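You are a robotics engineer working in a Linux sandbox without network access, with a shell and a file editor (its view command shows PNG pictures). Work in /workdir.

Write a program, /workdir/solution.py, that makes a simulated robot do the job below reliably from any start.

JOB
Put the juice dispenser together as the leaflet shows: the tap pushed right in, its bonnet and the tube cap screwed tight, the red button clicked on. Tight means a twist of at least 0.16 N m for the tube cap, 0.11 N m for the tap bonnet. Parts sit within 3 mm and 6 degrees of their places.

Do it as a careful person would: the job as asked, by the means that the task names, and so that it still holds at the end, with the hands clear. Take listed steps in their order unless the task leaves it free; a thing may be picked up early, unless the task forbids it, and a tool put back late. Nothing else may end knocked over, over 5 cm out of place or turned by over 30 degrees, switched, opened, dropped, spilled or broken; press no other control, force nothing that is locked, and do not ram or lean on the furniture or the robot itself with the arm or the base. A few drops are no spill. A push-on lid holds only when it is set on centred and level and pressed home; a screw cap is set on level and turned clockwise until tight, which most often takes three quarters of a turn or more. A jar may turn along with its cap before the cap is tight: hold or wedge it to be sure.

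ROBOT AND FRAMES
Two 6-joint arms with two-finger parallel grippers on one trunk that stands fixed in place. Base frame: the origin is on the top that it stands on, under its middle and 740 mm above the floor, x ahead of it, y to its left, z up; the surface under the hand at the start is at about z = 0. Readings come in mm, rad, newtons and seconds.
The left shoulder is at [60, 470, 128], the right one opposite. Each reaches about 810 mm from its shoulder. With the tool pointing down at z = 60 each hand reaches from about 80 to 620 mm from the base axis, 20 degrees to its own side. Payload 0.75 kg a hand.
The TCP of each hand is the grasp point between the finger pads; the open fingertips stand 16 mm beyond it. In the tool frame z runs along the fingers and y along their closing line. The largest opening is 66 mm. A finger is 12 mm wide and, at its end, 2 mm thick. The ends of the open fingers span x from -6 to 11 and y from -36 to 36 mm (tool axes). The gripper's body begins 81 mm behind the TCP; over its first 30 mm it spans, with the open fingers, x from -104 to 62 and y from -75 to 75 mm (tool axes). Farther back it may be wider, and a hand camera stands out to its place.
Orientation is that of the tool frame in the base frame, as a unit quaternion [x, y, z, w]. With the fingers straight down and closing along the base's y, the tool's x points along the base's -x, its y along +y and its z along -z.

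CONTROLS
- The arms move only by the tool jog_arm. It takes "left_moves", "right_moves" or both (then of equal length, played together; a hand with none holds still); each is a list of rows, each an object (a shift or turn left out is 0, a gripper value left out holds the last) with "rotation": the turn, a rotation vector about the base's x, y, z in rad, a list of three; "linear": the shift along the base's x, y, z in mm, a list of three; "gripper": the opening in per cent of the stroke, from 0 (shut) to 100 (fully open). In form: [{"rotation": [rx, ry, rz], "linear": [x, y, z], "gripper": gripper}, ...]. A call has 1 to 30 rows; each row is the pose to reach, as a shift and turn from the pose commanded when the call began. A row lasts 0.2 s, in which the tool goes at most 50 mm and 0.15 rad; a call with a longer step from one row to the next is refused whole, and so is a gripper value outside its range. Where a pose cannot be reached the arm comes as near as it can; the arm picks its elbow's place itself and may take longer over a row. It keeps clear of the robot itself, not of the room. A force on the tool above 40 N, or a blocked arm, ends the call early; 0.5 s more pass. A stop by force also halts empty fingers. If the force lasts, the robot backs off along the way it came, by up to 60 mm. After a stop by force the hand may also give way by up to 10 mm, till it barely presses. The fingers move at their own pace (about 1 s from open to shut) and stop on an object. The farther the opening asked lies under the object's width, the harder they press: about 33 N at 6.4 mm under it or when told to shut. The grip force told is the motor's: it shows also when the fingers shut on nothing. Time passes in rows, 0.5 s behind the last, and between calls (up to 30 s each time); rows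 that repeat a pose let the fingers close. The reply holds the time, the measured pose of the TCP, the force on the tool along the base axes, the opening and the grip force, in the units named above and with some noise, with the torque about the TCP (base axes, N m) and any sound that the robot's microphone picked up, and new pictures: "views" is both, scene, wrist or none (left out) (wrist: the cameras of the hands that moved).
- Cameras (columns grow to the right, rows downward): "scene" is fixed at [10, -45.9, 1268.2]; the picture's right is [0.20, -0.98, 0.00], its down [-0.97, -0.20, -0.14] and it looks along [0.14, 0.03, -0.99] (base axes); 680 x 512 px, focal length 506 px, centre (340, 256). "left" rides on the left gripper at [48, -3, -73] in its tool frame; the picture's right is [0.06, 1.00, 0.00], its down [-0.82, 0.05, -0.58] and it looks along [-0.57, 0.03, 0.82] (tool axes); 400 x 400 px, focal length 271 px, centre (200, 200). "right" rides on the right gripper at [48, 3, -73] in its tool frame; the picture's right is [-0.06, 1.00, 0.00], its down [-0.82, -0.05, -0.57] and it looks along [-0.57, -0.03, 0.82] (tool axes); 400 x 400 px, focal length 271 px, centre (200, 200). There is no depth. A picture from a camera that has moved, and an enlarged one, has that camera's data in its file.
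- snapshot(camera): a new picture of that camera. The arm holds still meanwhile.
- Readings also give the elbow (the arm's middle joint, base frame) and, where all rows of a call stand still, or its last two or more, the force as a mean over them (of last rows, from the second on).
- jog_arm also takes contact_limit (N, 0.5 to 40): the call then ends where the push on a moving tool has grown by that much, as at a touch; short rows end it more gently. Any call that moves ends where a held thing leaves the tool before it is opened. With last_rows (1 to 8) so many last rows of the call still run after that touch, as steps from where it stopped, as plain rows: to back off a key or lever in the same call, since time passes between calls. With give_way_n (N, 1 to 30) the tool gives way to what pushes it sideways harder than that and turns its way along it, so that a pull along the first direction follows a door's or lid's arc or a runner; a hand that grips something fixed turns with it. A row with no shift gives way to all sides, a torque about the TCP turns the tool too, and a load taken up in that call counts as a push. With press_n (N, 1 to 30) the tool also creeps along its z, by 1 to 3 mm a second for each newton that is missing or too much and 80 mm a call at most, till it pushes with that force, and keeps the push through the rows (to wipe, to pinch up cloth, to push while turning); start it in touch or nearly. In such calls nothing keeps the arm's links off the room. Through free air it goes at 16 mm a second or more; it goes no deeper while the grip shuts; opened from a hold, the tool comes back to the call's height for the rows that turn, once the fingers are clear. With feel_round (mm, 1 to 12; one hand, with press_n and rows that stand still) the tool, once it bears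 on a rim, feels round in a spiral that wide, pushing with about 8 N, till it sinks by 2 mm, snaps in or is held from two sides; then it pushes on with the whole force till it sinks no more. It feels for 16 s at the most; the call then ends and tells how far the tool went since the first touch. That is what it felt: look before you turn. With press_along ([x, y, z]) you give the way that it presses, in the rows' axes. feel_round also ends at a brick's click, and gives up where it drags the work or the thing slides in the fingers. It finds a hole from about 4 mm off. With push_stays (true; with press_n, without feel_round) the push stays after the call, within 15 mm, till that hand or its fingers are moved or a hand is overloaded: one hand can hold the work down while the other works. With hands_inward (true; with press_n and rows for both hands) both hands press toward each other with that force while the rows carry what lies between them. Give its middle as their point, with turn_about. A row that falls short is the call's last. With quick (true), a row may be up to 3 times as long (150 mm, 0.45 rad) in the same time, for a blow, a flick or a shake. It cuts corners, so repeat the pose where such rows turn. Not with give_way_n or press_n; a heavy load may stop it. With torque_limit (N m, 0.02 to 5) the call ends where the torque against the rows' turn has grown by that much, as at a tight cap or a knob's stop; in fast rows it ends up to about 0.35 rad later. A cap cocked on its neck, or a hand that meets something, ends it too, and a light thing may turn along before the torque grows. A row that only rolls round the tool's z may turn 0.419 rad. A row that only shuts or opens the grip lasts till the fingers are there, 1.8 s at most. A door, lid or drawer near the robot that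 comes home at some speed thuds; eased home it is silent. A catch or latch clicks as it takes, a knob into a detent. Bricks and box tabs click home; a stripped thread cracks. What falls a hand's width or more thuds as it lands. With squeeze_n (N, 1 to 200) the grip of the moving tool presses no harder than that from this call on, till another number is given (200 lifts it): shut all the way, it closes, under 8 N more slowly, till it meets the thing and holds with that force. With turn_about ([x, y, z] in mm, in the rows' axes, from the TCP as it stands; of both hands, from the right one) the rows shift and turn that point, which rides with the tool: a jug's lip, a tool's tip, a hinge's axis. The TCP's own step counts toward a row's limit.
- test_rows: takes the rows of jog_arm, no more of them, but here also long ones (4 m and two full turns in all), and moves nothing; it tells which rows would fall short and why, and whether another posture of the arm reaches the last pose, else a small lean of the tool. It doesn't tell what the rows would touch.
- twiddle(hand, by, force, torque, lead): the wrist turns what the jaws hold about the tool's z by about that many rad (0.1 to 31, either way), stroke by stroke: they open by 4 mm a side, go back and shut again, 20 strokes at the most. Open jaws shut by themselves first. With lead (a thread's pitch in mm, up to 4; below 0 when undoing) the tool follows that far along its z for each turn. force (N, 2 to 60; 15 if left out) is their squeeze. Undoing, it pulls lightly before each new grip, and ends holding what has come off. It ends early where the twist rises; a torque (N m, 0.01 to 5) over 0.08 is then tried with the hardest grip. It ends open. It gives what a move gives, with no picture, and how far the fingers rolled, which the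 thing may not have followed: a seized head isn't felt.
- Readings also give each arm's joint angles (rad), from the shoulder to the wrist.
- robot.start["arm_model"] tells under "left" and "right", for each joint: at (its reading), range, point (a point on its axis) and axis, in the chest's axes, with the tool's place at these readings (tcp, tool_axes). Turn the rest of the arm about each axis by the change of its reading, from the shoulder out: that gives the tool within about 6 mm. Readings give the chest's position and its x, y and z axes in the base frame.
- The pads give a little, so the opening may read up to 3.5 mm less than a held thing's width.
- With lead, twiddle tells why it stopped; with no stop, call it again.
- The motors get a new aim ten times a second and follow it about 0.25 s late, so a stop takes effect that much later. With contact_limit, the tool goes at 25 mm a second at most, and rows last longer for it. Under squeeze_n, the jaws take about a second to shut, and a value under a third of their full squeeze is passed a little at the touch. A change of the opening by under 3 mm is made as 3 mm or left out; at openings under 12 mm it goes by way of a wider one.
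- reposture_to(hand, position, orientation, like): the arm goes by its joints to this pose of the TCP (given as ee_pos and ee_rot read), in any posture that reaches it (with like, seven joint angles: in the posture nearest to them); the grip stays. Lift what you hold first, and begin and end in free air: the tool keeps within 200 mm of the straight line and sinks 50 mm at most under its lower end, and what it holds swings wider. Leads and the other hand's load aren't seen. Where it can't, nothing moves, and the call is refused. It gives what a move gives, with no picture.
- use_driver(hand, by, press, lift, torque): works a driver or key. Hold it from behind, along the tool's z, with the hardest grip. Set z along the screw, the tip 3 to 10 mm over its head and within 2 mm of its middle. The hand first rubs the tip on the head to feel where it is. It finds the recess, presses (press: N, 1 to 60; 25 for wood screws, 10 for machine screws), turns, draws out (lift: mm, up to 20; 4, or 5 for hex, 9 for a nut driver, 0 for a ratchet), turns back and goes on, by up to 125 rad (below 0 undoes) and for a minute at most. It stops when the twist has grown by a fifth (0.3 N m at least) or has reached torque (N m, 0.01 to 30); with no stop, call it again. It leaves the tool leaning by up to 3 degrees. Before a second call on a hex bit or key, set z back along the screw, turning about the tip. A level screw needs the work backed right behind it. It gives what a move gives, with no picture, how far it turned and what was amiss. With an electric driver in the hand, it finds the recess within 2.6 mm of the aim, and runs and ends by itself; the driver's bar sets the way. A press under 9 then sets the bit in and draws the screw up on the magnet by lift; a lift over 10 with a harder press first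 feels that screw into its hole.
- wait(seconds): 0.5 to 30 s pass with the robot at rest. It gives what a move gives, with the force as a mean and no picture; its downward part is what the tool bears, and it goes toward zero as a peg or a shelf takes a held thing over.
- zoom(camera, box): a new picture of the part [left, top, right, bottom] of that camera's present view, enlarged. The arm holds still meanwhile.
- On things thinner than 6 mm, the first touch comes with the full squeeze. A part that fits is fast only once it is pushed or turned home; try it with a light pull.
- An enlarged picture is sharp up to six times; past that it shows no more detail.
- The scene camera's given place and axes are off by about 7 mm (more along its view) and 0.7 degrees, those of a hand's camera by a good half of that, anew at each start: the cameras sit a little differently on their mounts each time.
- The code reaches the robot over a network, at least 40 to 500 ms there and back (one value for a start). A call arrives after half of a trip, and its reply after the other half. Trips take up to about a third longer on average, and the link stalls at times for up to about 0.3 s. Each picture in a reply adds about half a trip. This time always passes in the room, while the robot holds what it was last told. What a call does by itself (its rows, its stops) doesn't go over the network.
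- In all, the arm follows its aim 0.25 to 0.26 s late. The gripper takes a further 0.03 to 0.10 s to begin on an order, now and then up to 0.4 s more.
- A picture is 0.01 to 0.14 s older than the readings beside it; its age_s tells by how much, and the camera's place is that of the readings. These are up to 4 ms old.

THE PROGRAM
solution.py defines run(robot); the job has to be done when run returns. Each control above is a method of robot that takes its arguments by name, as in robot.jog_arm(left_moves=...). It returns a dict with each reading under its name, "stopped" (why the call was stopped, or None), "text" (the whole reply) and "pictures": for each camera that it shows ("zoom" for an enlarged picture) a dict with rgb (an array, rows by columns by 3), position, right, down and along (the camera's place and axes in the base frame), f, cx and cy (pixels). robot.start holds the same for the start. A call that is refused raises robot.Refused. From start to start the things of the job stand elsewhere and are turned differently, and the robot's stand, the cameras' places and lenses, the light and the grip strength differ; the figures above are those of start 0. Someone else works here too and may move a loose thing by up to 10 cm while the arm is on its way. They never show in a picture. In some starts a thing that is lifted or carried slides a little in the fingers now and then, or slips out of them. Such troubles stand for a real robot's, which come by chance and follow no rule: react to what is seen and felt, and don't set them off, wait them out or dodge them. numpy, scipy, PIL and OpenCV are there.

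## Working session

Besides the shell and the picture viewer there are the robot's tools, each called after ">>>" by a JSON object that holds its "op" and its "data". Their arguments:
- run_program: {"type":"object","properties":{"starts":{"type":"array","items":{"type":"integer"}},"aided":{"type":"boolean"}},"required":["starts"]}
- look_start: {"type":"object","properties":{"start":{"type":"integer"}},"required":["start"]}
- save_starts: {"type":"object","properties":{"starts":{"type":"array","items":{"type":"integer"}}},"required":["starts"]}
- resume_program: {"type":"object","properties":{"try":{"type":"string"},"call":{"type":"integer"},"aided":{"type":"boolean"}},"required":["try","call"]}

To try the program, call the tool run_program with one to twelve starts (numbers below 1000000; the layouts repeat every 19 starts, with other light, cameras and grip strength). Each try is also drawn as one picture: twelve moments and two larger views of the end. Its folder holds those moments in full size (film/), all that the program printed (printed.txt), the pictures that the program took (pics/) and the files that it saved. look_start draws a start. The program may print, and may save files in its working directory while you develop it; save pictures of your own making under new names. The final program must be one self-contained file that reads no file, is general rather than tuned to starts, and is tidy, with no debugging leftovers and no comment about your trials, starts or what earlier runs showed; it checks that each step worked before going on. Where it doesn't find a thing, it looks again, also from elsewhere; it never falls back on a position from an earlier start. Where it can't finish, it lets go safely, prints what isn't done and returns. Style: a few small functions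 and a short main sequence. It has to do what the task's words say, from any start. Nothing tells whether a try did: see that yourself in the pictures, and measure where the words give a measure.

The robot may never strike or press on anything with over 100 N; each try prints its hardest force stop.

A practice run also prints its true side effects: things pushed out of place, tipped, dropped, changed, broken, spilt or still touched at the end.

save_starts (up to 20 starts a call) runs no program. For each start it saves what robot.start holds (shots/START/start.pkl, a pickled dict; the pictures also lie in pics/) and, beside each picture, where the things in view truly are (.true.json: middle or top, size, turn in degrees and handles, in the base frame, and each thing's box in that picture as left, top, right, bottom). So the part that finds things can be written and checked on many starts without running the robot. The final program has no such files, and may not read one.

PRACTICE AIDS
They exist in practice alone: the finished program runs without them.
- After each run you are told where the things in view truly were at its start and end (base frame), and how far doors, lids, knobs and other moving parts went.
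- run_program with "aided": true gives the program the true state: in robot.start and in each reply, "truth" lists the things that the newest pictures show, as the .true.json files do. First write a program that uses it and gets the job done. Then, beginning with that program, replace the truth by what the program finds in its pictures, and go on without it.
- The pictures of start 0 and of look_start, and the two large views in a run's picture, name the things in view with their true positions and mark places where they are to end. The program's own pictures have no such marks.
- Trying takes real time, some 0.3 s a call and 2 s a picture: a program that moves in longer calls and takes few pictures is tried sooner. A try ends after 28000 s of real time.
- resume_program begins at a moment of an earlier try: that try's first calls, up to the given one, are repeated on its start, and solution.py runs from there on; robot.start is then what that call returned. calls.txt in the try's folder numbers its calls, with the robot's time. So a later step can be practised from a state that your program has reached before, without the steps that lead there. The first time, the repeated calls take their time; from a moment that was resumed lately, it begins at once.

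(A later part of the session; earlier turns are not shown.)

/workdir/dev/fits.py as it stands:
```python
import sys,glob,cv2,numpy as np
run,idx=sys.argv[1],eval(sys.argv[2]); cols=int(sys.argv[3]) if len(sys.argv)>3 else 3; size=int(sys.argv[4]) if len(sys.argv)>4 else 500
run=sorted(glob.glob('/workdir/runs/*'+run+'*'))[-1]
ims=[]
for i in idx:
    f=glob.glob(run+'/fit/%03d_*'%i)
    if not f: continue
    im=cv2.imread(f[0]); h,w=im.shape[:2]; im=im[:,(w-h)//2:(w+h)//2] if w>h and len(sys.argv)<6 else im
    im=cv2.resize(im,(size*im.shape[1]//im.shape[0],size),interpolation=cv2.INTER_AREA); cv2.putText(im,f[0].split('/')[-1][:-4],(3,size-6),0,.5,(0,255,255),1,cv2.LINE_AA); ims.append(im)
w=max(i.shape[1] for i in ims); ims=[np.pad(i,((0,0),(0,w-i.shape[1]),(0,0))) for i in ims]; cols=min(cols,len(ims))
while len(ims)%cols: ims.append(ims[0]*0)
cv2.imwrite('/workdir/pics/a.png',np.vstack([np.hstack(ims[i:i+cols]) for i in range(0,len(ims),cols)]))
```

```bash
cd /workdir/dev; ./lg 078_start78 "> wedge left cap #949" "tighten left #1038" all | grep -v "follow err\|snapshot\|wait" | sed 's/ jog_ l//; s/ t[0-9]* / /' | cut -c3-100 | head -70; python3 fits.py 078_start78 "[187,189,191]" 3 420
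```

```text
wedge left cap #949 t1923
 regrip left cap #949 t1923
 #950 3 [202.9 61.4 264.8] F [1. -4. 4.] M [0.16, -0.11, 0.03] gap 46.7 lead 3 
 #951 1 g58 [203.8 60.6 264.4] F [4. -8. 4.] M [0.16, 0.11, -0.06] gap 57.8 lead 12 
 #952 29 [203.8 61.7 266.2] F [-3. 4. -4.] M [0.08, -0.02, 0.01] gap 57.8 lead 10 
 #953 1 [203.8 61.7 266.7] F [-2. 8. -5.] M [-0.17, -0.08, 0.0] gap 57.8 lead 9 
 #954 1 [203.5 60.9 267.3] F [-2. 7. -4.] M [-0.04, -0.03, -0.04] gap 57.8 lead 8 
 settle 2 [-0.4 -0.3 -0.7 -0.3 0.4 -0.2]
 #955 1 g0 [203.2 60.7 267.4] F [-3. 8. -0.] M [-0.02, 0.0, 0.0] gap 47.5 lead 8 
 #956 3 [203. 60.6 267.5] F [-0. 4. -0.] M [0.2, -0.07, 0.0] gap 47.5 lead 8 
 #957 3 [203.6 60.1 267.4] F [2. -2. 8.] M [0.38, -0.02, -0.01] gap 47.5 lead 6 
 #958 3 [203.9 59.8 267.4] F [2. -3. 13.] M [0.38, -0.1, 0.0] gap 47.5 lead 4 
 #959 3 [202. 65.3 267.7] F [2. -6. 12.] M [0.25, 0.02, -0.01] gap 47.5 lead 7 
 #960 3 [200. 71.8 268.4] F [2. -6. 12.] M [0.19, -0.08, 0.01] gap 47.5 lead 7 
 #961 3 [197.2 76.6 268.4] F [2. -6. 11.] M [0.09, 0.02, -0.02] gap 47.5 lead 5 
 #962 3 [195.3 81. 268.5] F [2. -6. 11.] M [0.16, -0.08, 0.01] gap 47.5 lead 5 
 #963 3 [194.4 83.2 268.3] F [2. -5. 9.] M [0.09, 0.03, -0.01] gap 47.5 lead 4 
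 #964 3 [193.4 86.1 268.3] F [2. -5. 11.] M [0.19, -0.17, 0.03] gap 47.5 lead 3 
 #965 3 [192.5 88.3 267.8] F [2. -5. 11.] M [0.24, -0.06, -0.01] gap 47.5 lead 3 
 tighten left #965 t1952
 #966 3 [192.9 88.5 267.8] F [1. -1. 8.] M [0.06, -0.12, 0.13] gap 47.5 lead 3 
 #967 3 [192.9 88.8 267.7] F [-1. -0. 9.] M [0.11, -0.07, 0.17] gap 47.5 lead 2 
 #968 3 [193. 88.8 267.7] F [-2. 5. 5.] M [-0.14, -0.01, 0.16] gap 47.5 lead 1 
 #969 3 [193.6 88.8 267.8] F [-2. 5. 7.] M [-0.06, -0.13, 0.23] gap 47.5 lead 1 
 #973 3 [194.1 87.6 267.6] F [-1. 4. 7.] M [-0.14, -0.09, 0.25] gap 47.5 lead 1 
 #977 3 [194.4 87.7 267.5] F [-1. 3. 8.] M [-0.04, -0.05, 0.29] gap 47.5 lead 1 
 #981 3 [194.4 87.9 267.4] F [-2. 4. 9.] M [-0.24, -0.11, 0.32] gap 47.5 lead 2 
 #985 3 [194.5 88.4 267.6] F [-0. 3. 7.] M [-0.27, -0.06, 0.31] gap 47.5 lead 3 
 #989 3 [194.8 88.3 267.7] F [1. -1. 13.] M [0.23, 0.02, 0.32] gap 47.5 lead 4 
 #993 3 [194.8 88. 267.8] F [-0. 2. 9.] M [-0.09, -0.09, 0.33] gap 47.5 lead 4 
 #997 3 [195. 88. 267.7] F [2. -2. 14.] M [0.25, -0.09, 0.38] gap 47.5 lead 5 
 #1001 3 [194.9 88.1 267.3] F [-1. 3. 9.] M [-0.23, -0.29, 0.42] gap 47.5 lead 6 
 #1005 3 [195. 87.4 267.1] F [2. -1. 15.] M [0.24, -0.16, 0.27] gap 47.5 lead 6 
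 #1009 3 [194.9 87.2 267.1] F [1. -0. 12.] M [-0.19, -0.34, 0.16] gap 47.5 lead 7 
 #1010 3 [195. 87.3 267.1] F [2. -1. 12.] M [-0.2, -0.36, 0.24] gap 47.5 lead 8 
 #1011 3 [195. 87.3 267.1] F [4. -2. 12.] M [-0.22, -0.37, 0.4] gap 47.5 lead 8 
 tighten False
 #1015 3 [194.7 87.1 267.2] F [2. 0. 2.] M [0.01, 0.19, -0.09] gap 47.5 lead 9 
 #1016 3 [194.5 86.3 267.6] F [-2. 5. 0.] M [-0.13, -0.12, 0.03] gap 47.5 lead 11 
 #1017 3 [195.8 84.2 267.9] F [-2. 6. -1.] M [-0.09, -0.17, 0.05] gap 47.5 lead 9 
 #1018 3 [196.4 81.9 267.8] F [-1. 4. -0.] M [-0.12, -0.16, 0.0] gap 47.5 lead 8 
 #1019 3 [198. 77.6 267.7] F [-2. 6. 1.] M [-0.06, -0.15, 0.05] gap 47.5 lead 7 
 #1020 3 [199.3 73.6 267.4] F [-2. 6. 2.] M [-0.12, -0.12, 0.01] gap 47.5 lead 6 
 #1021 3 [201.5 65.7 267.1] F [-2. 5. 5.] M [-0.07, -0.11, 0.03] gap 47.5 lead 8 
 #1022 3 [203.6 60. 266.2] F [-2. 5. 5.] M [-0.21, -0.18, 0.04] gap 47.5 lead 7 
wedge False
wedge left cap #1022 t2037
 regrip left cap #1022 t2037
 #1023 2 [203.3 59.9 266.4] F [-2. 4. -0.] M [-0.1, 0.1, -0.01] gap 47.5 lead 1 
 #1024 1 g58 [203.7 59.8 266.4] F [-0. 0. -1.] M [0.15, 0.09, -0.03] gap 57.4 lead 12 
 #1025 12 [202.6 59.7 266.9] F [1. -4. 4.] M [0.14, 0.1, -0.02] gap 57.4 lead 11 
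 #1026 1 [202.6 59.7 266.9] F [2. -4. 4.] M [0.15, 0.13, -0.04] gap 57.4 lead 9 
 #1027 1 [202.6 59.7 266.9] F [0. -1. 2.] M [0.09, 0.07, -0.03] gap 57.4 lead 9 
 settle 2 [0.5 0.9 -0.3 -0.1 0.3 -0.1]
 #1028 1 g0 [202.6 60. 266.9] F [1. -4. 4.] M [0.2, 0.04, 0.0] gap 47.9 lead 9 
 #1029 3 [203.1 59.7 266.8] F [1. -6. 11.] M [0.3, -0.01, 0.01] gap 47.9 lead 9 
 #1030 3 [203.1 59.8 266.8] F [-0. 1. 4.] M [-0.14, -0.21, 0.01] gap 47.9 lead 7 
 #1031 3 [203.1 59.8 266.8] F [0. -3. 8.] M [0.11, -0.18, 0.05] gap 47.9 lead 7 
 #1032 3 [201.8 66.4 267.4] F [3. -7. 11.] M [0.22, 0.01, 0.0] gap 47.9 lead 7 
 #1033 3 [199.4 73.1 267.9] F [3. -7. 11.] M [0.14, 0.09, -0.04] gap 47.9 lead 7 
 #1034 3 [197.4 77.2 268. ] F [4. -7. 10.] M [0.07, 0.06, -0.03] gap 47.9 lead 5 
 #1035 3 [195.9 81.5 267.8] F [3. -6. 10.] M [0.17, 0.0, -0.02] gap 47.9 lead 5 
 #1036 3 [195. 83. 267.5] F [3. -6. 10.] M [0.06, 0.1, -0.03] gap 47.9 lead 4 
 #1037 3 [194. 85.6 267.5] F [1. -7. 10.] M [0.1, -0.03, 0.05] gap 47.9 lead 4 
 #1038 3 [193.4 87.2 267.5] F [3. -6. 11.] M [0.12, 0.0, 0.06] gap 47.9 lead 3 
```

View /workdir/pics/a.png

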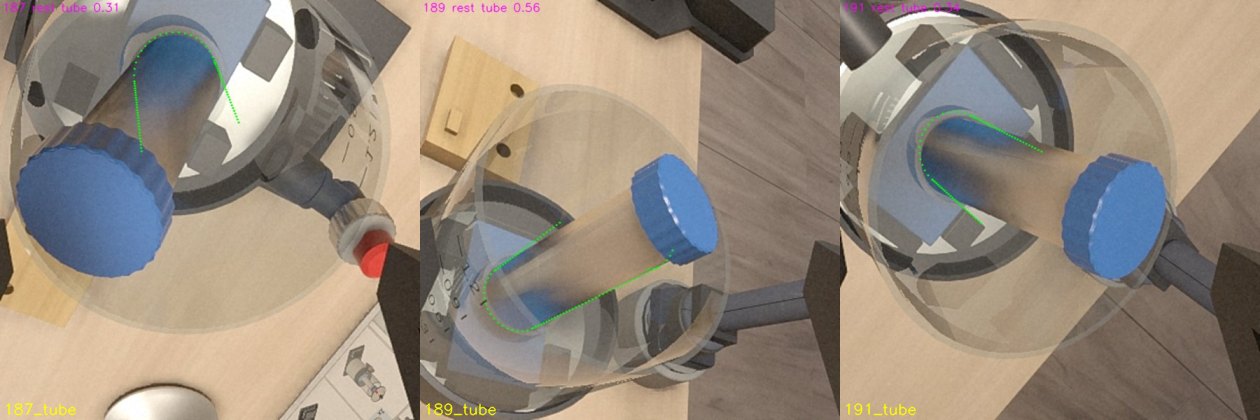

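```bash
cd /workdir/dev; for r in 078_start82 077_start80 075_start81 078_start78; do echo $r; ./lg $r "STEP 8" "STEP 9" all | awk '/> tighten/{p=1; printf "| "} /< tighten/{p=0} p&&/jog_ l/{sub(/\] gap.*/,""); printf "%s ", $NF}' | tail -c 330; echo; ./lg $r "STEP 12" "STEP 13" all | awk '/> tighten/{p=1; printf "| "} /< tighten/{p=0} p&&/jog_ l/{sub(/\] gap.*/,""); printf "%s ", $NF}'; echo; done; grep "=== STEP" ../runs/078_start82/log.txt | awk '{print $3,$(NF-3),$(NF-2),$NF}' | tr '\n' ';'
```

```text
078_start82
5 0.02 0.0 0.03 0.06 | 0.07 0.06 0.05 0.05 0.05 0.03 0.03 0.05 0.05 | 0.05 0.02 0.04 0.04 0.04 0.04 0.03 0.04 0.04 | 0.0 0.03 0.02 0.06 0.04 0.04 0.02 0.06 0.05 | 0.04 0.02 -0.02 0.08 0.01 0.04 0.06 0.05 -0.02 | 0.01 0.04 0.02 0.06 0.03 0.03 -0.01 0.02 0.03 | 0.06 0.07 0.01 0.07 0.03 0.07 0.0 0.06 0.05 | 0.1 0.13 0.12 0.16 0.21 
| 0.07 0.05 0.15 0.21 0.16 0.19 0.22 0.26 0.26 0.32 
077_start80
.04 0.01 0.02 0.03 0.02 0.03 0.07 | 0.08 0.03 0.02 0.05 0.04 0.02 0.01 0.0 | 0.03 0.04 0.04 0.01 0.06 0.05 0.05 0.02 | 0.01 0.03 0.04 0.04 0.04 0.03 0.01 -0.01 | 0.01 -0.02 0.05 -0.03 0.03 0.03 0.02 0.02 | 0.01 0.01 0.01 0.04 0.05 0.06 0.01 0.04 | 0.03 -0.02 0.01 0.02 0.04 0.05 0.05 0.05 | 0.01 0.01 0.12 0.13 0.14 0.12 0.15 0.2 
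| 0.09 0.08 0.08 0.03 0.16 0.12 0.16 0.2 0.19 0.22 0.19 0.23 0.29 0.3 0.3 0.34 | 0.33 0.28 0.32 0.31 0.36 0.14 0.29 0.46 
075_start81
 0.05 0.02 0.03 0.08 0.02 0.05 0.04 | 0.02 0.03 0.03 0.03 0.06 0.04 0.03 0.08 | 0.02 -0.03 0.0 0.06 0.05 0.05 0.03 0.05 | 0.06 0.04 0.04 0.02 0.03 0.02 0.03 0.07 | 0.03 0.05 0.06 -0.03 0.09 0.03 0.06 0.04 0.0 | 0.01 -0.01 0.03 0.04 0.05 0.06 0.02 0.06 | 0.08 0.07 0.05 0.04 0.04 0.07 0.02 0.03 | 0.0 0.03 0.01 0.14 0.15 0.19 0.23 
| 0.03 0.01 0.05 0.01 0.01 0.02 0.04 0.01 0.04 0.02 0.0 0.04 0.03 0.05 0.05 0.08 | 0.05 0.02 0.04 0.02 0.02 0.06 0.13 0.18 0.16 0.22 0.24 0.24 0.28 
078_start78
01 0.07 0.07 0.04 | -0.01 0.0 0.03 0.0 0.03 0.05 0.04 | 0.03 0.04 0.03 0.04 0.03 0.04 0.04 | 0.02 0.04 0.05 0.05 0.06 -0.02 0.09 | 0.03 0.0 0.04 0.04 0.01 0.03 0.01 | 0.05 0.05 0.04 0.02 0.03 0.04 0.06 | 0.07 0.03 0.07 -0.01 0.01 -0.03 0.02 | 0.03 0.05 0.04 0.01 0.05 0.02 0.0 | -0.01 0.01 0.04 0.03 0.05 0.1 0.11 0.1 | 0.17 0.23 
| 0.13 0.17 0.16 0.23 0.25 0.29 0.32 0.31 0.32 0.33 0.38 0.42 0.27 0.16 0.24 0.4 | 0.25 0.21 0.33 0.45 
0 #59 t163 179;1 #203 t408 404;2 #247 t493 475;3 #292 t568 540;4 #292 t568 540;5 #342 t683 645;6 #432 t879 828;7 #494 t989 948;8 #560 t1110 1091;9 #747 t1431 1491;10 #824 t1563 1681;11 #877 t1661 1786;12 #956 t1788 1924;13 #1092 t2034 2289;14 #1132 t2131 2383;
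```

```bash
cd /workdir/dev; ./lg 078_start82 "STEP 11" "release" all | sed -n '/> insert/,$p' | grep -v "follow err\|snapshot\|^ \[" | sed 's/ jog_ / /; s/ t[0-9]* / /; s/M \[.*gap/gap/' | cut -c2-140 | head -62
```

```text
 insert right #886 t1675
. #887 r 20 [252.6 52.6 305.4] F [-5. -9. -5.] gap 47.1 lead 319 
. #888 r 2 [253.5 52.7 305.3] F [-3. -4. -3.] gap 47.1 lead 14 
. #889 r 6 [249.8 3.6 305.5] F [5. 8. 5.] gap 47.1 lead 50 
fit 186 held ok r cap score 0.66 n 68 sur 0.4 moved [-0.3 0. -0.1 0. -0.3 0. ] vs truth [5.1 -2. -0.3 0.9 -0.6 1. ]
fit 187 rest ok r tube score 0.78 n 66 sur 1.0 moved [0.1 0.9 0.6 -0.6 0.7 -0. ] vs truth [3.5 -2.4 1.1 0.8 0.3 0. ]
. #891 r 8 [253.4 51. 288.4] F [-4. -9. -6.] gap 47.1 lead 63 
. #892 r 6 [251.3 2.5 291.9] F [5. 9. 4.] gap 47.1 lead 50 
fit 188 held ok r cap score 0.65 n 66 sur 0.9 moved [0.3 0.6 -0.1 0. -0. 0. ] vs truth [5.1 -1.4 -0. 1.3 -0.4 1. ]
fit 189 rest ok r tube score 0.70 n 95 sur 0.4 moved [-0.1 0.5 -0.1 0.1 0. 0. ] vs truth [3.4 -2.1 1. 0.8 0.2 0. ]
> enter right #893 t1690
. #894 r 6 [251.5 51.7 289.5] F [-4. -8. -5.] gap 47.1 lead 57 
. #895 r 2 [252.1 53.4 285.1] F [-0. -1. 1.] gap 47.1 lead 16 
. #896 r 1 [252.3 53.4 278.5] F [3. 3. 4.] gap 47.1 lead 14 
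. #897 r 1 [250.7 54.1 278.6] F [-5. -8. -5.] gap 47.1 lead 11 
. #898 r 1 [250.8 54.7 278.5] F [-2. -4. -4.] gap 47.1 lead 13 
. #899 r 1 [250.3 53.9 278.2] F [-3. -4. -4.] gap 47.1 lead 15 
. #900 r 1 [250.2 53.3 280.6] F [-3. -6. -4.] gap 47.1 lead 14 
. #901 r 1 [250.2 53.2 281.9] F [-4. -7. -5.] gap 47.1 lead 15 
. #902 r 1 [250.2 53.2 281.9] F [-4. -8. -6.] gap 47.1 lead 15 
. #903 r 1 [250.7 53. 282.3] F [-3. -4. -2.] gap 47.1 lead 14 
. settle 8 [0.5 0.4 -1.4 0.4 -0.3 -0.1]
. #904 r 1 [251.8 54.3 282.2] F [1. 2. 3.] gap 47.1 lead 14 
. #905 r 1 [252.3 55. 276.8] F [3. 7. 9.] gap 47.1 lead 16 
. #906 r 1 [251.7 53.2 276.7] F [5. 8. 9.] gap 47.1 lead 12 
< enter False
. #907 r 2 [250.9 54.8 277.4] F [2. 3. 2.] gap 47.1 lead 9 
. #908 r 3 [250.6 53.1 290.4] F [-5. -9. -6.] gap 47.1 lead 4 
. #909 r 6 [249.7 2. 289.6] F [6. 8. 4.] gap 47.1 lead 52 
fit 190 held ok r cap score 0.67 n 67 sur 0.9 moved [-0.3 -0.6 0. 0. 0. 0. ] vs truth [4.8 -1.7 -0.3 1.3 -0.2 1. ]
fit 191 rest ok r tube score 0.69 n 100 sur 1.1 moved [0. 1.3 0.7 -0.4 0.6 -0. ] vs truth [3.4 -2. 1.2 0.7 0.1 0. ]
> enter right #910 t1711
. #911 r 6 [252.9 52.3 290. ] F [-4. -9. -6.] gap 47.1 lead 56 
. #912 r 2 [254.2 54.4 282.4] F [2. 3. 4.] gap 47.1 lead 20 
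. #913 r 1 [252.9 54.8 278.8] F [3. 6. 4.] gap 47.1 lead 14 
. #914 r 1 [252.5 55. 278.2] F [2. 4. 2.] gap 47.1 lead 14 
. #915 r 1 [252.2 54.3 277.7] F [-1. -1. -2.] gap 47.1 lead 16 
. #916 r 1 [251.4 53.5 280.1] F [-3. -5. -5.] gap 47.1 lead 16 
. #917 r 1 [251.5 53.5 281.6] F [-3. -6. -5.] gap 47.1 lead 17 
. #918 r 1 [251.5 53.4 282.1] F [-3. -6. -5.] gap 47.1 lead 17 
. #919 r 1 [252.6 53. 284.3] F [-4. -7. -6.] gap 47.1 lead 15 
. #920 r 1 [252.6 53.1 284.4] F [0. -1. 1.] gap 47.1 lead 14 
. #921 r 1 [253.1 53.8 282. ] F [3. 3. 3.] gap 47.1 lead 14 
. #922 r 1 [252.4 54.4 281.1] F [3. 4. 5.] gap 47.1 lead 13 
. settle 10 [-0.4 -0.6 0.1 0.1 -0.1 0.2]
. #923 r 1 [252.6 54.8 276.6] F [4. 8. 8.] gap 47.1 lead 17 
. #924 r 1 [252.4 54.2 276.7] F [5. 8. 9.] gap 47.1 lead 14 
. #925 r 1 [251.7 53.4 276.7] F [4. 6. 10.] gap 47.1 lead 11 
< enter False
. #926 r 2 [250.5 54.5 277.4] F [3. 7. 4.] gap 47.1 lead 7 
. #927 r 3 [250.1 52.9 290.7] F [-5. -8. -6.] gap 47.1 lead 5 
. #928 r 6 [250.5 2.1 292.3] F [6. 8. 4.] gap 47.1 lead 51 
fit 192 held ok r cap score 0.63 n 68 sur 0.4 moved [0.2 -0.2 0.1 -0. -0. -0. ] vs truth [4.5 -1.9 -0.4 1.2 -0.3 1. ]
fit 193 rest ok r tube score 0.69 n 96 sur 0.9 moved [0.1 0.9 0.5 -0.5 0.6 -0. ] vs truth [3.5 -2.4 1. 0.7 0.2 0. ]
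> enter right #929 t1734
. #930 r 6 [253.2 52.1 289.6] F [-5. -9. -5.] gap 47.1 lead 58 
. #931 r 2 [252.4 52.9 285.3] F [6. 8. 4.] gap 47.1 lead 17 
. #932 r 1 [251.2 52.6 282.6] F [7. 11. 5.] gap 47.1 lead 26 
. #933 r 1 [250.1 53.1 281.3] F [6. 10. 5.] gap 47.1 lead 24 
. #934 r 1 [250.1 53.1 281.3] F [5. 9. 4.] gap 47.1 lead 22 
. #935 r 1 [250.2 53.2 280.4] F [6. 12. 6.] gap 47.1 lead 23 
. settle 4 [0.6 -0.3 0.4 -0. -0.3 -0.2]
```

```bash
cd /workdir; wc -l src/*; cat src/a_geometry.py src/b_parts.py
```

```text
  259 src/a_geometry.py
  109 src/b_parts.py
  315 src/c_vision.py
  387 src/d_robot.py
  172 src/e_looking.py
  165 src/f_handling.py
  483 src/g_steps.py
   83 src/h_main.py
 1973 total
"""Assemble the juice dispenser in the order of its leaflet.

Lengths are in mm and angles in rad. Poses are 4x4 matrices in the base frame.
Things are located by fitting edge models to pictures; the same fits calibrate
the arms and the cameras while the job goes on.
"""
from collections import namedtuple
from contextlib import suppress

import cv2
import numpy as np
from scipy.sparse.csgraph import dijkstra
from scipy.spatial.transform import Rotation

PI = np.pi
X, Y, Z = range(3)
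UP = np.array([0, 0, 1.0])


class Trouble(Exception):
    """A step did not work."""


# ---------------------------------------------------------------- poses

def shift(x=0.0, y=0.0, z=0.0):
    pose = np.eye(4)
    pose[:3, 3] = x, y, z
    return pose


def turn(axis, angle):
    """Rotation about a coordinate axis; an array of angles gives an array of poses."""
    i, j = (axis + 1) % 3, (axis + 2) % 3
    pose = np.tile(np.eye(4), np.shape(angle) + (1, 1))
    pose[..., i, i] = pose[..., j, j] = np.cos(angle)
    pose[..., j, i] = np.sin(angle)
    pose[..., i, j] = -np.sin(angle)
    return pose


inv = np.linalg.inv
norm = np.linalg.norm


def apply(pose, points):
    return points @ np.swapaxes(pose[..., :3, :3], -1, -2) + (pose[..., None, :3, 3] if pose.ndim > 2 else pose[:3, 3])


def to_vector(pose):
    """Shift and rotation vector of a pose."""
    return np.r_[pose[:3, 3], Rotation.from_matrix(pose[:3, :3]).as_rotvec()]


def to_pose(vector):
    pose = shift(*vector[:3])
    pose[:3, :3] = Rotation.from_rotvec(vector[3:]).as_matrix()
    return pose


def nudged(pose, motion):
    """The pose shifted along the base's axes and turned about them at its own origin."""
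    return shift(*pose[:3, 3]) @ to_pose(motion) @ shift(*-pose[:3, 3]) @ pose


def adjoint(pose):
    """Carries a small motion from the frame of the pose to its parent frame."""
    rotation = pose[:3, :3]
    return np.block([[rotation, np.cross(pose[:3, 3], rotation.T).T], [np.zeros((3, 3)), rotation]])


def apart(a, b):
    """Distance and angle between two poses."""
    offset = to_vector(inv(a) @ b)
    return norm(offset[:3]), norm(offset[3:])


def between(a, b, length, angle):
    """Poses on the straight way from a to b, ending with b, no farther apart than given."""
    motion = to_vector(inv(a) @ b)
    count = int(max(norm(motion[:3]) / length, norm(motion[3:]) / angle)) + 1
    return [a @ to_pose(motion * (k + 1) / count) for k in range(count)]


def heading(pose):
    return np.arctan2(pose[1, 0], pose[0, 0])


def circle(count):
    return np.arange(count) * 2 * PI / count


# ---------------------------------------------------------------- arm kinematics

SHOULDER = {1: np.array([60, 470, 128.0]), -1: np.array([60, -470, 128.0])}
UPPER_ARM, FOREARM, HAND = (59.55, 0, 300), 300, 199.7
AXES = (Z, Y, Y, Z, Y, Z)
LOWEST = np.array([-2.9, -1.7, 0.45, -2.9, 0.2, -2.95])
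HIGHEST = np.array([2.9, 1.17, 2.9, 2.9, 2.1, 2.95])


def chain(side, q):
    """Frames of the six joints and of the tool; side is 1 for the left arm, -1 for the right."""
    links = (0, 0, 0), UPPER_ARM, (0, 0, FOREARM), (0, 0, 0), (0, 0, 0), (0, 0, HAND)
    pose, frames = shift(*SHOULDER[side]), []
    for j, axis in enumerate(AXES):
        frames.append(pose @ turn(axis, q[..., j] * (-side if axis == Z else 1)))
        pose = frames[-1] @ shift(*links[j])
    return frames + [pose]


def joints_for(side, pose):
    """Inverse kinematics, not a number where the pose is out of reach."""
    wrist = pose[..., :3, 3] - HAND * pose[..., :3, 2] - SHOULDER[side]
    x, y, z = np.moveaxis(wrist, -1, 0)
    upper, bend = norm(UPPER_ARM), np.arctan2(UPPER_ARM[0], UPPER_ARM[2])
    with np.errstate(invalid='ignore'):
        elbow = np.arccos((x * x + y * y + z * z - upper ** 2 - FOREARM ** 2) / (2 * upper * FOREARM))
    waist = np.arctan2(y, x)
    lean = np.arctan2(np.hypot(x, y), z) - np.arctan2(FOREARM * np.sin(elbow), upper + FOREARM * np.cos(elbow))
    rest = turn(Y, -lean - elbow) @ turn(Z, -waist) @ pose
    return np.stack([-side * waist, lean - bend, elbow + bend,
                     -side * np.arctan2(rest[..., 1, 2], rest[..., 0, 2]),
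                     np.arccos(np.clip(rest[..., 2, 2], -1, 1)),
                     -side * np.arctan2(rest[..., 2, 1], -rest[..., 2, 0])], -1)


def slack(q):
    """How far the joints stay from their limits; negative where they cannot be used."""
    return np.nan_to_num(np.minimum(q - LOWEST, HIGHEST - q), nan=-1.0).min(-1)


# ---------------------------------------------------------------- shapes

class Box:
    """A solid block standing on its centre point; drawn tells which of its edges show."""

    def __init__(self, size, place=np.eye(4), drawn='all'):
        self.half = np.array(size, float) / 2
        self.place, self.drawn, self.solid, self.opaque = place @ shift(z=self.half[Z]), drawn, True, True

    def edges(self, eye, step):
        points, ways = [], []
        for axis in range(3):
            count = max(1, round(2 * self.half[axis] / step))
            for u, v in (-1, -1), (-1, 1), (1, -1), (1, 1):
                edge = np.zeros((count, 3))
                edge[:, axis] = ((np.arange(count) + 0.5) / count * 2 - 1) * 0.95
                edge[:, (axis + 1) % 3], edge[:, (axis + 2) % 3] = u, v
                if self.drawn == 'all' or edge[0, Z] > -1:
                    points.append(edge * self.half)
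                    ways.append(np.tile(np.eye(3)[axis], (count, 1)))
        return np.vstack(points), np.vstack(ways)

    def hides(self, eye, rays, grow):
        with np.errstate(all='ignore'):
            a, b = (-self.half - grow - eye) / rays, (self.half + grow - eye) / rays
        return np.maximum(np.minimum(a, b).max(1), 0) < np.minimum(np.maximum(a, b).min(1), 1)

    def distance(self, points):
        beyond = np.abs(points) - self.half
        return norm(np.maximum(beyond, 0), axis=-1) + np.minimum(beyond.max(-1), 0)


class Tube:
    """A cylinder along z from bottom to top, hollow if it has a bore."""

    def __init__(self, radius, bottom, top, bore=0, place=np.eye(4), drawn='all', opaque=True):
        self.radius, self.bottom, self.top, self.bore = radius, bottom, top, bore
        self.place, self.drawn, self.solid, self.opaque = place, drawn, True, opaque

    def edges(self, eye, step):
        points, ways = [], []
        for radius in filter(None, (self.radius, self.bore)):
            a = circle(max(12, int(2 * PI * radius / step)))
            for z in {'all': (self.bottom, self.top), 'top': (self.top,), 'sides': ()}[self.drawn]:
                points.append(np.c_[radius * np.cos(a), radius * np.sin(a), 0 * a + z])
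                ways.append(np.c_[-np.sin(a), np.cos(a), 0 * a])
        count = max(1, int((self.top - self.bottom) / step))
        z = self.bottom + (np.arange(count) + 0.5) / count * (self.top - self.bottom)
        for sign in -1, 1:
            a = np.arctan2(eye[Y], eye[X]) + sign * np.arccos(self.radius / max(norm(eye[:2]), self.radius))
            points.append(np.c_[0 * z + self.radius * np.cos(a), 0 * z + self.radius * np.sin(a), z])
            ways.append(np.tile([0, 0, 1.0], (count, 1)))
            if norm(eye[:2]) < self.radius + 2:
                points[-1], ways[-1] = points[-1][:0], ways[-1][:0]
        return np.vstack(points), np.vstack(ways)

    def hides(self, eye, rays, grow):
        def within(radius):
            a, b = (rays[:, :2] ** 2).sum(1) + 1e-12, rays[:, :2] @ eye[:2]
            root = np.sqrt(np.maximum(b * b - a * (eye[:2] @ eye[:2] - radius ** 2), 0))
            return (-b - root) / a, (-b + root) / a
        with np.errstate(all='ignore'):
            u, v = (self.bottom - grow - eye[Z]) / rays[:, Z], (self.top + grow - eye[Z]) / rays[:, Z]
        enter, leave = within(self.radius + grow)
        enter = np.maximum(np.maximum(enter, np.minimum(u, v)), 0)
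        leave = np.minimum(np.minimum(leave, np.maximum(u, v)), 1)
        first, last = within(max(self.bore - grow, 0))
        return (enter < leave) & ((enter < first) | (leave > last))

    def distance(self, points):
        r, z = norm(points[..., :2], axis=-1), points[..., Z]
        sideways = np.maximum(r - self.radius, self.bore - r) if self.bore else r - self.radius
        along = np.maximum(z - self.top, self.bottom - z)
        return np.hypot(np.maximum(sideways, 0), np.maximum(along, 0)) + np.minimum(np.maximum(sideways, along), 0)


class Line:
    """Visible edges through the given corners, without a body; dark says that their left side is the darker."""

    def __init__(self, corners, dark=False):
        self.corners, self.dark = np.array(corners, float), dark
        self.place, self.drawn, self.solid, self.opaque = np.eye(4), 'all', False, False

    def edges(self, eye, step):
        points, ways = [], []
        for a, b in zip(self.corners, self.corners[1:]):
            count = max(1, round(norm(b - a) / step))
            points.append(a + (np.arange(count)[:, None] + 0.5) / count * (b - a))
            ways.append(np.tile((b - a) / norm(b - a), (count, 1)))
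        return np.vstack(points), np.vstack(ways)


def rectangle(width, depth, z, x=0.0, y=0.0, dark=False):
    return Line([(x + u * width / 2, y + v * depth / 2, z) for u, v in ((-1, -1), (1, -1), (1, 1), (-1, 1), (-1, -1))], dark)


def ring(radius, z, dark=False):
    return Line([(radius * np.cos(a), radius * np.sin(a), z) for a in np.linspace(0, 2 * PI, 13 + int(2 * radius))], dark)


def hidden(model, eye, points, grow=-0.15):
    """Which points the model hides from the eye, all in the model's frame."""
    result = np.zeros(len(points), bool)
    for shape in model:
        if shape.opaque:
            into = inv(shape.place)
            origin = apply(into, eye)
            result |= shape.hides(origin, apply(into, points) - origin, grow)
    return result


def outline(model, eye, step):
    """Points on the edges that the eye sees, the directions of these edges, and which have a dark side."""
    points, ways, dark = [], [], []
    for shape in model:
        if shape.drawn:
            p, w = shape.edges(apply(inv(shape.place), eye), step)
            points.append(apply(shape.place, p))
            ways.append(w @ shape.place[:3, :3].T)
            dark += [getattr(shape, 'dark', False)] * len(p)
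    points, ways = np.vstack(points), np.vstack(ways)
    seen = ~hidden(model, eye, points)
    return points[seen], ways[seen], np.array(dark)[seen]


def distance(model, pose, points):
    return np.min([s.distance(apply(inv(pose @ s.place), points)) for s in model if s.solid], axis=0)


# ---------------------------------------------------------------- the parts
# A part's origin is the middle of its foot. The stand's lies under its column and
# the tap's where its two axes cross. The front of stand, tank and tap is their -y.

ALONG_Y = turn(X, -PI / 2)
LEANING = shift(y=-96.5) @ turn(X, -PI / 6)
HEXAGON = [np.array([np.cos(a), 0, np.sin(a)]) for a in np.arange(7) * PI / 3 + PI / 6]
SPIGOT_HEIGHT, TAP_OUT = 20.5, 121.5
MODELS = {
    'stand': [Box((147.5, 235.7, 11.2), shift(y=-44.3), 'top'), Tube(71, 11.2, 112), Tube(71, 112, 147, 67, drawn='top'),
              ring(66.9, 112.3), rectangle(93, 59.1, 11.2, y=-122.1, dark=True)]
    + [Box((21.2, 16.2, 23), shift(x, y, 112)) for x in (-28.9, 28.9) for y in (-37.4, 37.4)]
    + [Box((10.8, 43, 23), shift(x, 0, 112)) for x in (-54.1, 54.1)],
    'pan': [Box((90, 56, 1), drawn=None), rectangle(90.4, 55.7, 15.5), rectangle(84.9, 51.2, 15.5), rectangle(81.1, 45.9, 2)]
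    + [Box((90, 2, 14), shift(y=y), None) for y in (-26.7, 26.7)]
    + [Box((2, 56, 14), shift(x=x), None) for x in (-43.7, 43.7)],
    'grid': [Box((80, 46, 21), drawn='top')] + [rectangle(4.2, 35, 21, x, dark=True) for x in range(-32, 33, 8)],
    'block': [Box((95, 56, 21), drawn='top')],
    'tank': [Tube(65, 0, 120, 62, drawn='top', opaque=False), Tube(65, 0, 3, opaque=False),
             Tube(25.3, 3, 21, 21.1, drawn='top', opaque=False),
             Tube(12.9, -87.3, -63, place=shift(z=SPIGOT_HEIGHT) @ ALONG_Y),
             Line([9.9 * c + (0, -87.4, SPIGOT_HEIGHT) for c in HEXAGON], dark=True)],
    'tap': [Tube(12, -16, 22.5), ring(8.3, 23), Tube(5.8, -32, -16), Tube(9.5, 8, 29, place=ALONG_Y), Tube(12.3, 29, 34, place=ALONG_Y),
            Tube(8, 34, 55, place=ALONG_Y, drawn=None), Line([9.3 * c + (0, 54.5, 0) for c in HEXAGON])]
    + [Line([9.3 * c + (0, y, 0) for y in (35, 54)]) for c in HEXAGON[:6]],
    'plunger': [Tube(6.1, 0, 24), Tube(3.5, 24, 49.4), ring(2.8, 50.2)],
    'bonnet': [Tube(16.2, 0, 15.3), ring(4.3, 16)],
    'button': [Tube(11, 0, 13), Tube(8, 13, 16, drawn='top')],
    'tube': [Tube(20, 0, 120, 18.3)],
    'cap': [Tube(24.15, 0, 15.8)],
    'lid': [Tube(67, 7.8, 10), Tube(45, 0, 18, drawn=None), Tube(20, 18, 28, drawn=None, opaque=False), Tube(12.7, 32.5, 46.2)],
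    'holder': [Box((110, 80, 22), drawn='top'), Tube(6.6, 21, 22.05, place=shift(-30, -21), drawn='top'),
               Box((20, 8, 7), shift(-28, 27, 22), None)],
    'leaflet': [Box((420, 4, 306), LEANING @ shift(y=2), None), Box((420, 130, 100), shift(y=31), None),
                Line(apply(LEANING, np.array([(-210, 0, 200), (-210, 0, 0), (210, 0, 0), (210, 0, 200)])))],
    'pole': [Tube(50, 0, 60), Tube(25, 0, 1300)],
    'clutter': [Box((1600, 1600, 130))],
}
WHOLE_TAP = MODELS['tap'] + [Tube(16.2, 11, 26.3), Tube(11, 32, 45), Tube(8, 45, 48, drawn='top')]
CLARITY = {'tank': 0.45, 'bonnet': 0.75, 'tap': 0.85}


def surface_points(model):
    """Points that outline the solid shapes of a model."""
    return np.vstack([apply(s.place, s.edges(np.array([1e3, 0, 0]), 12)[0]) for s in model if s.solid and s.drawn]
                     or [model[1].edges(None, 12)[0]])


SURFACE = {name: surface_points(model) for name, model in MODELS.items()}
EXTENT = {name: norm(points[:, :2], axis=1).max() for name, points in SURFACE.items()}


def dots(width, depth, z, y=0.0, count=4):
    u, v = np.meshgrid(np.linspace(-0.5, 0.5, count), np.linspace(-0.5, 0.5, count))
    return np.c_[width * u.ravel(), depth * v.ravel() + y, np.full(u.size, z)]


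def turns(count, share=1.0):
    return turn(Z, circle(count) * share)


# What is looked for on the table, large things first: in which poses it is tried, and where it shows which colour.
LOOKS = {
    'stand': (turns(90), {'dark': dots(125, 60, 10, -TAP_OUT), 'pale': dots(70, 40, 112)}),
    'leaflet': (turn(Z, np.radians(np.arange(-120, -59))), {'pale': apply(LEANING @ turn(X, PI / 2), dots(400, 80, 0, 50, 6))}),
    'lid': (turns(1), {'dark': dots(12, 12, 46), 'grey': dots(80, 80, 15, count=2)}),
    'block': (turns(24, 0.5), {'blue': dots(82, 44, 21)}),
    'holder': (turns(60), {'wood': dots(96, 66, 22), 'dark': dots(3, 3, 22, -21, 2) + (-30, 0, 0)}),
    'tank': (turns(48), {'dark': dots(12, 10, 30, -77)}),
    'grid': (turns(24, 0.5), {'dark': dots(70, 36, 21)}),
    'pan': (turns(24, 0.5), {'grey': dots(66, 32, 3)}),
    'cap': (turns(1), {'blue': dots(26, 26, 16)}),
    'tube': (turns(1), {'dark': dots(20, 20, 120)}),
    'tap': (np.concatenate([turns(36) @ shift(z=12.2) @ turn(Y, roll) for roll in (PI / 2, -PI / 2)]),
            {'dark': np.array([(0, 0, -12), (0, 0, 4), (0, 0, 18), (0, 18, 0), (0, 0, -26)]), 'grey': np.array([(0, 43, 0), (0, 50, 0)])}),
    'button': (turns(1), {'red': dots(10, 10, 16)}),
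    'bonnet': (turns(1), {'pale': dots(15, 15, 15, count=2)}),
}


def from_above(z, tilts, x=2.0):
    """Tool poses that close along y on a point at this height, leaning by the given angles."""
    return np.array([shift(z=z) @ turn(Y, PI + tilt) @ shift(-x, 0, -10) for tilt in tilts])


# A part's width in the fingers, the tool poses that grasp it, and the turns that leave it the same.
Handle = namedtuple('Handle', 'width grasps turns')
TILTS = np.radians([0, 8, -8, 16, -16, 24, -24, 32, -32, 40, -40])
HANDLES = {
    'pan': Handle(56, np.concatenate([shift(x) @ from_above(14.8, TILTS) for x in (0, 20, -20, 32, -32)]), turns(2)),
    'grid': Handle(46, np.concatenate([shift(x) @ from_above(21.3, TILTS) for x in (0, 20, -20, 30, -30)]), turns(2)),
    'block': Handle(56, np.concatenate([shift(x) @ from_above(15, TILTS) for x in (0, 5, -5)]), turns(2)),
    'tank': Handle(3, np.concatenate([side @ shift(y=r) @ from_above(102, TILTS) for side in turns(24) for r in (-63.5, 63.5)]),
                   turns(1)),
    'tap': Handle(55, np.array([shift(z=-4.5) @ turn(Z, tilt) @ turn(Y, side) @ turn(Z, roll) @ shift(-2.5, 0, -9)
                                for tilt in TILTS for side in (PI / 2, -PI / 2) for roll in (PI / 2, -PI / 2)]), turns(1)),
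    'plunger': Handle(7, from_above(43, TILTS), turns(36)),
    'bonnet': Handle(32.6, from_above(9, TILTS, 0), turns(36)),
    'button': Handle(22, from_above(9, TILTS), turns(36)),
    'tube': Handle(40, from_above(104, TILTS), turns(36)),
    'cap': Handle(48.6, from_above(9, TILTS, 0), turns(36)),
    'lid': Handle(25.4, from_above(39.5, TILTS), turns(36)),
}
# The tap's spout and shank serve only to move it about on the table.
TAP_ENDS = [Handle(width, np.concatenate([place @ turn(Y, side) @ turn(Z, across) @ half @ from_above(0, TILTS)
                                          for side in (PI / 2, -PI / 2) for half in turns(2)]), turns(1))
            for width, place, across in ((11.6, shift(z=-25), 0), (18, shift(y=46), PI / 2))]
```

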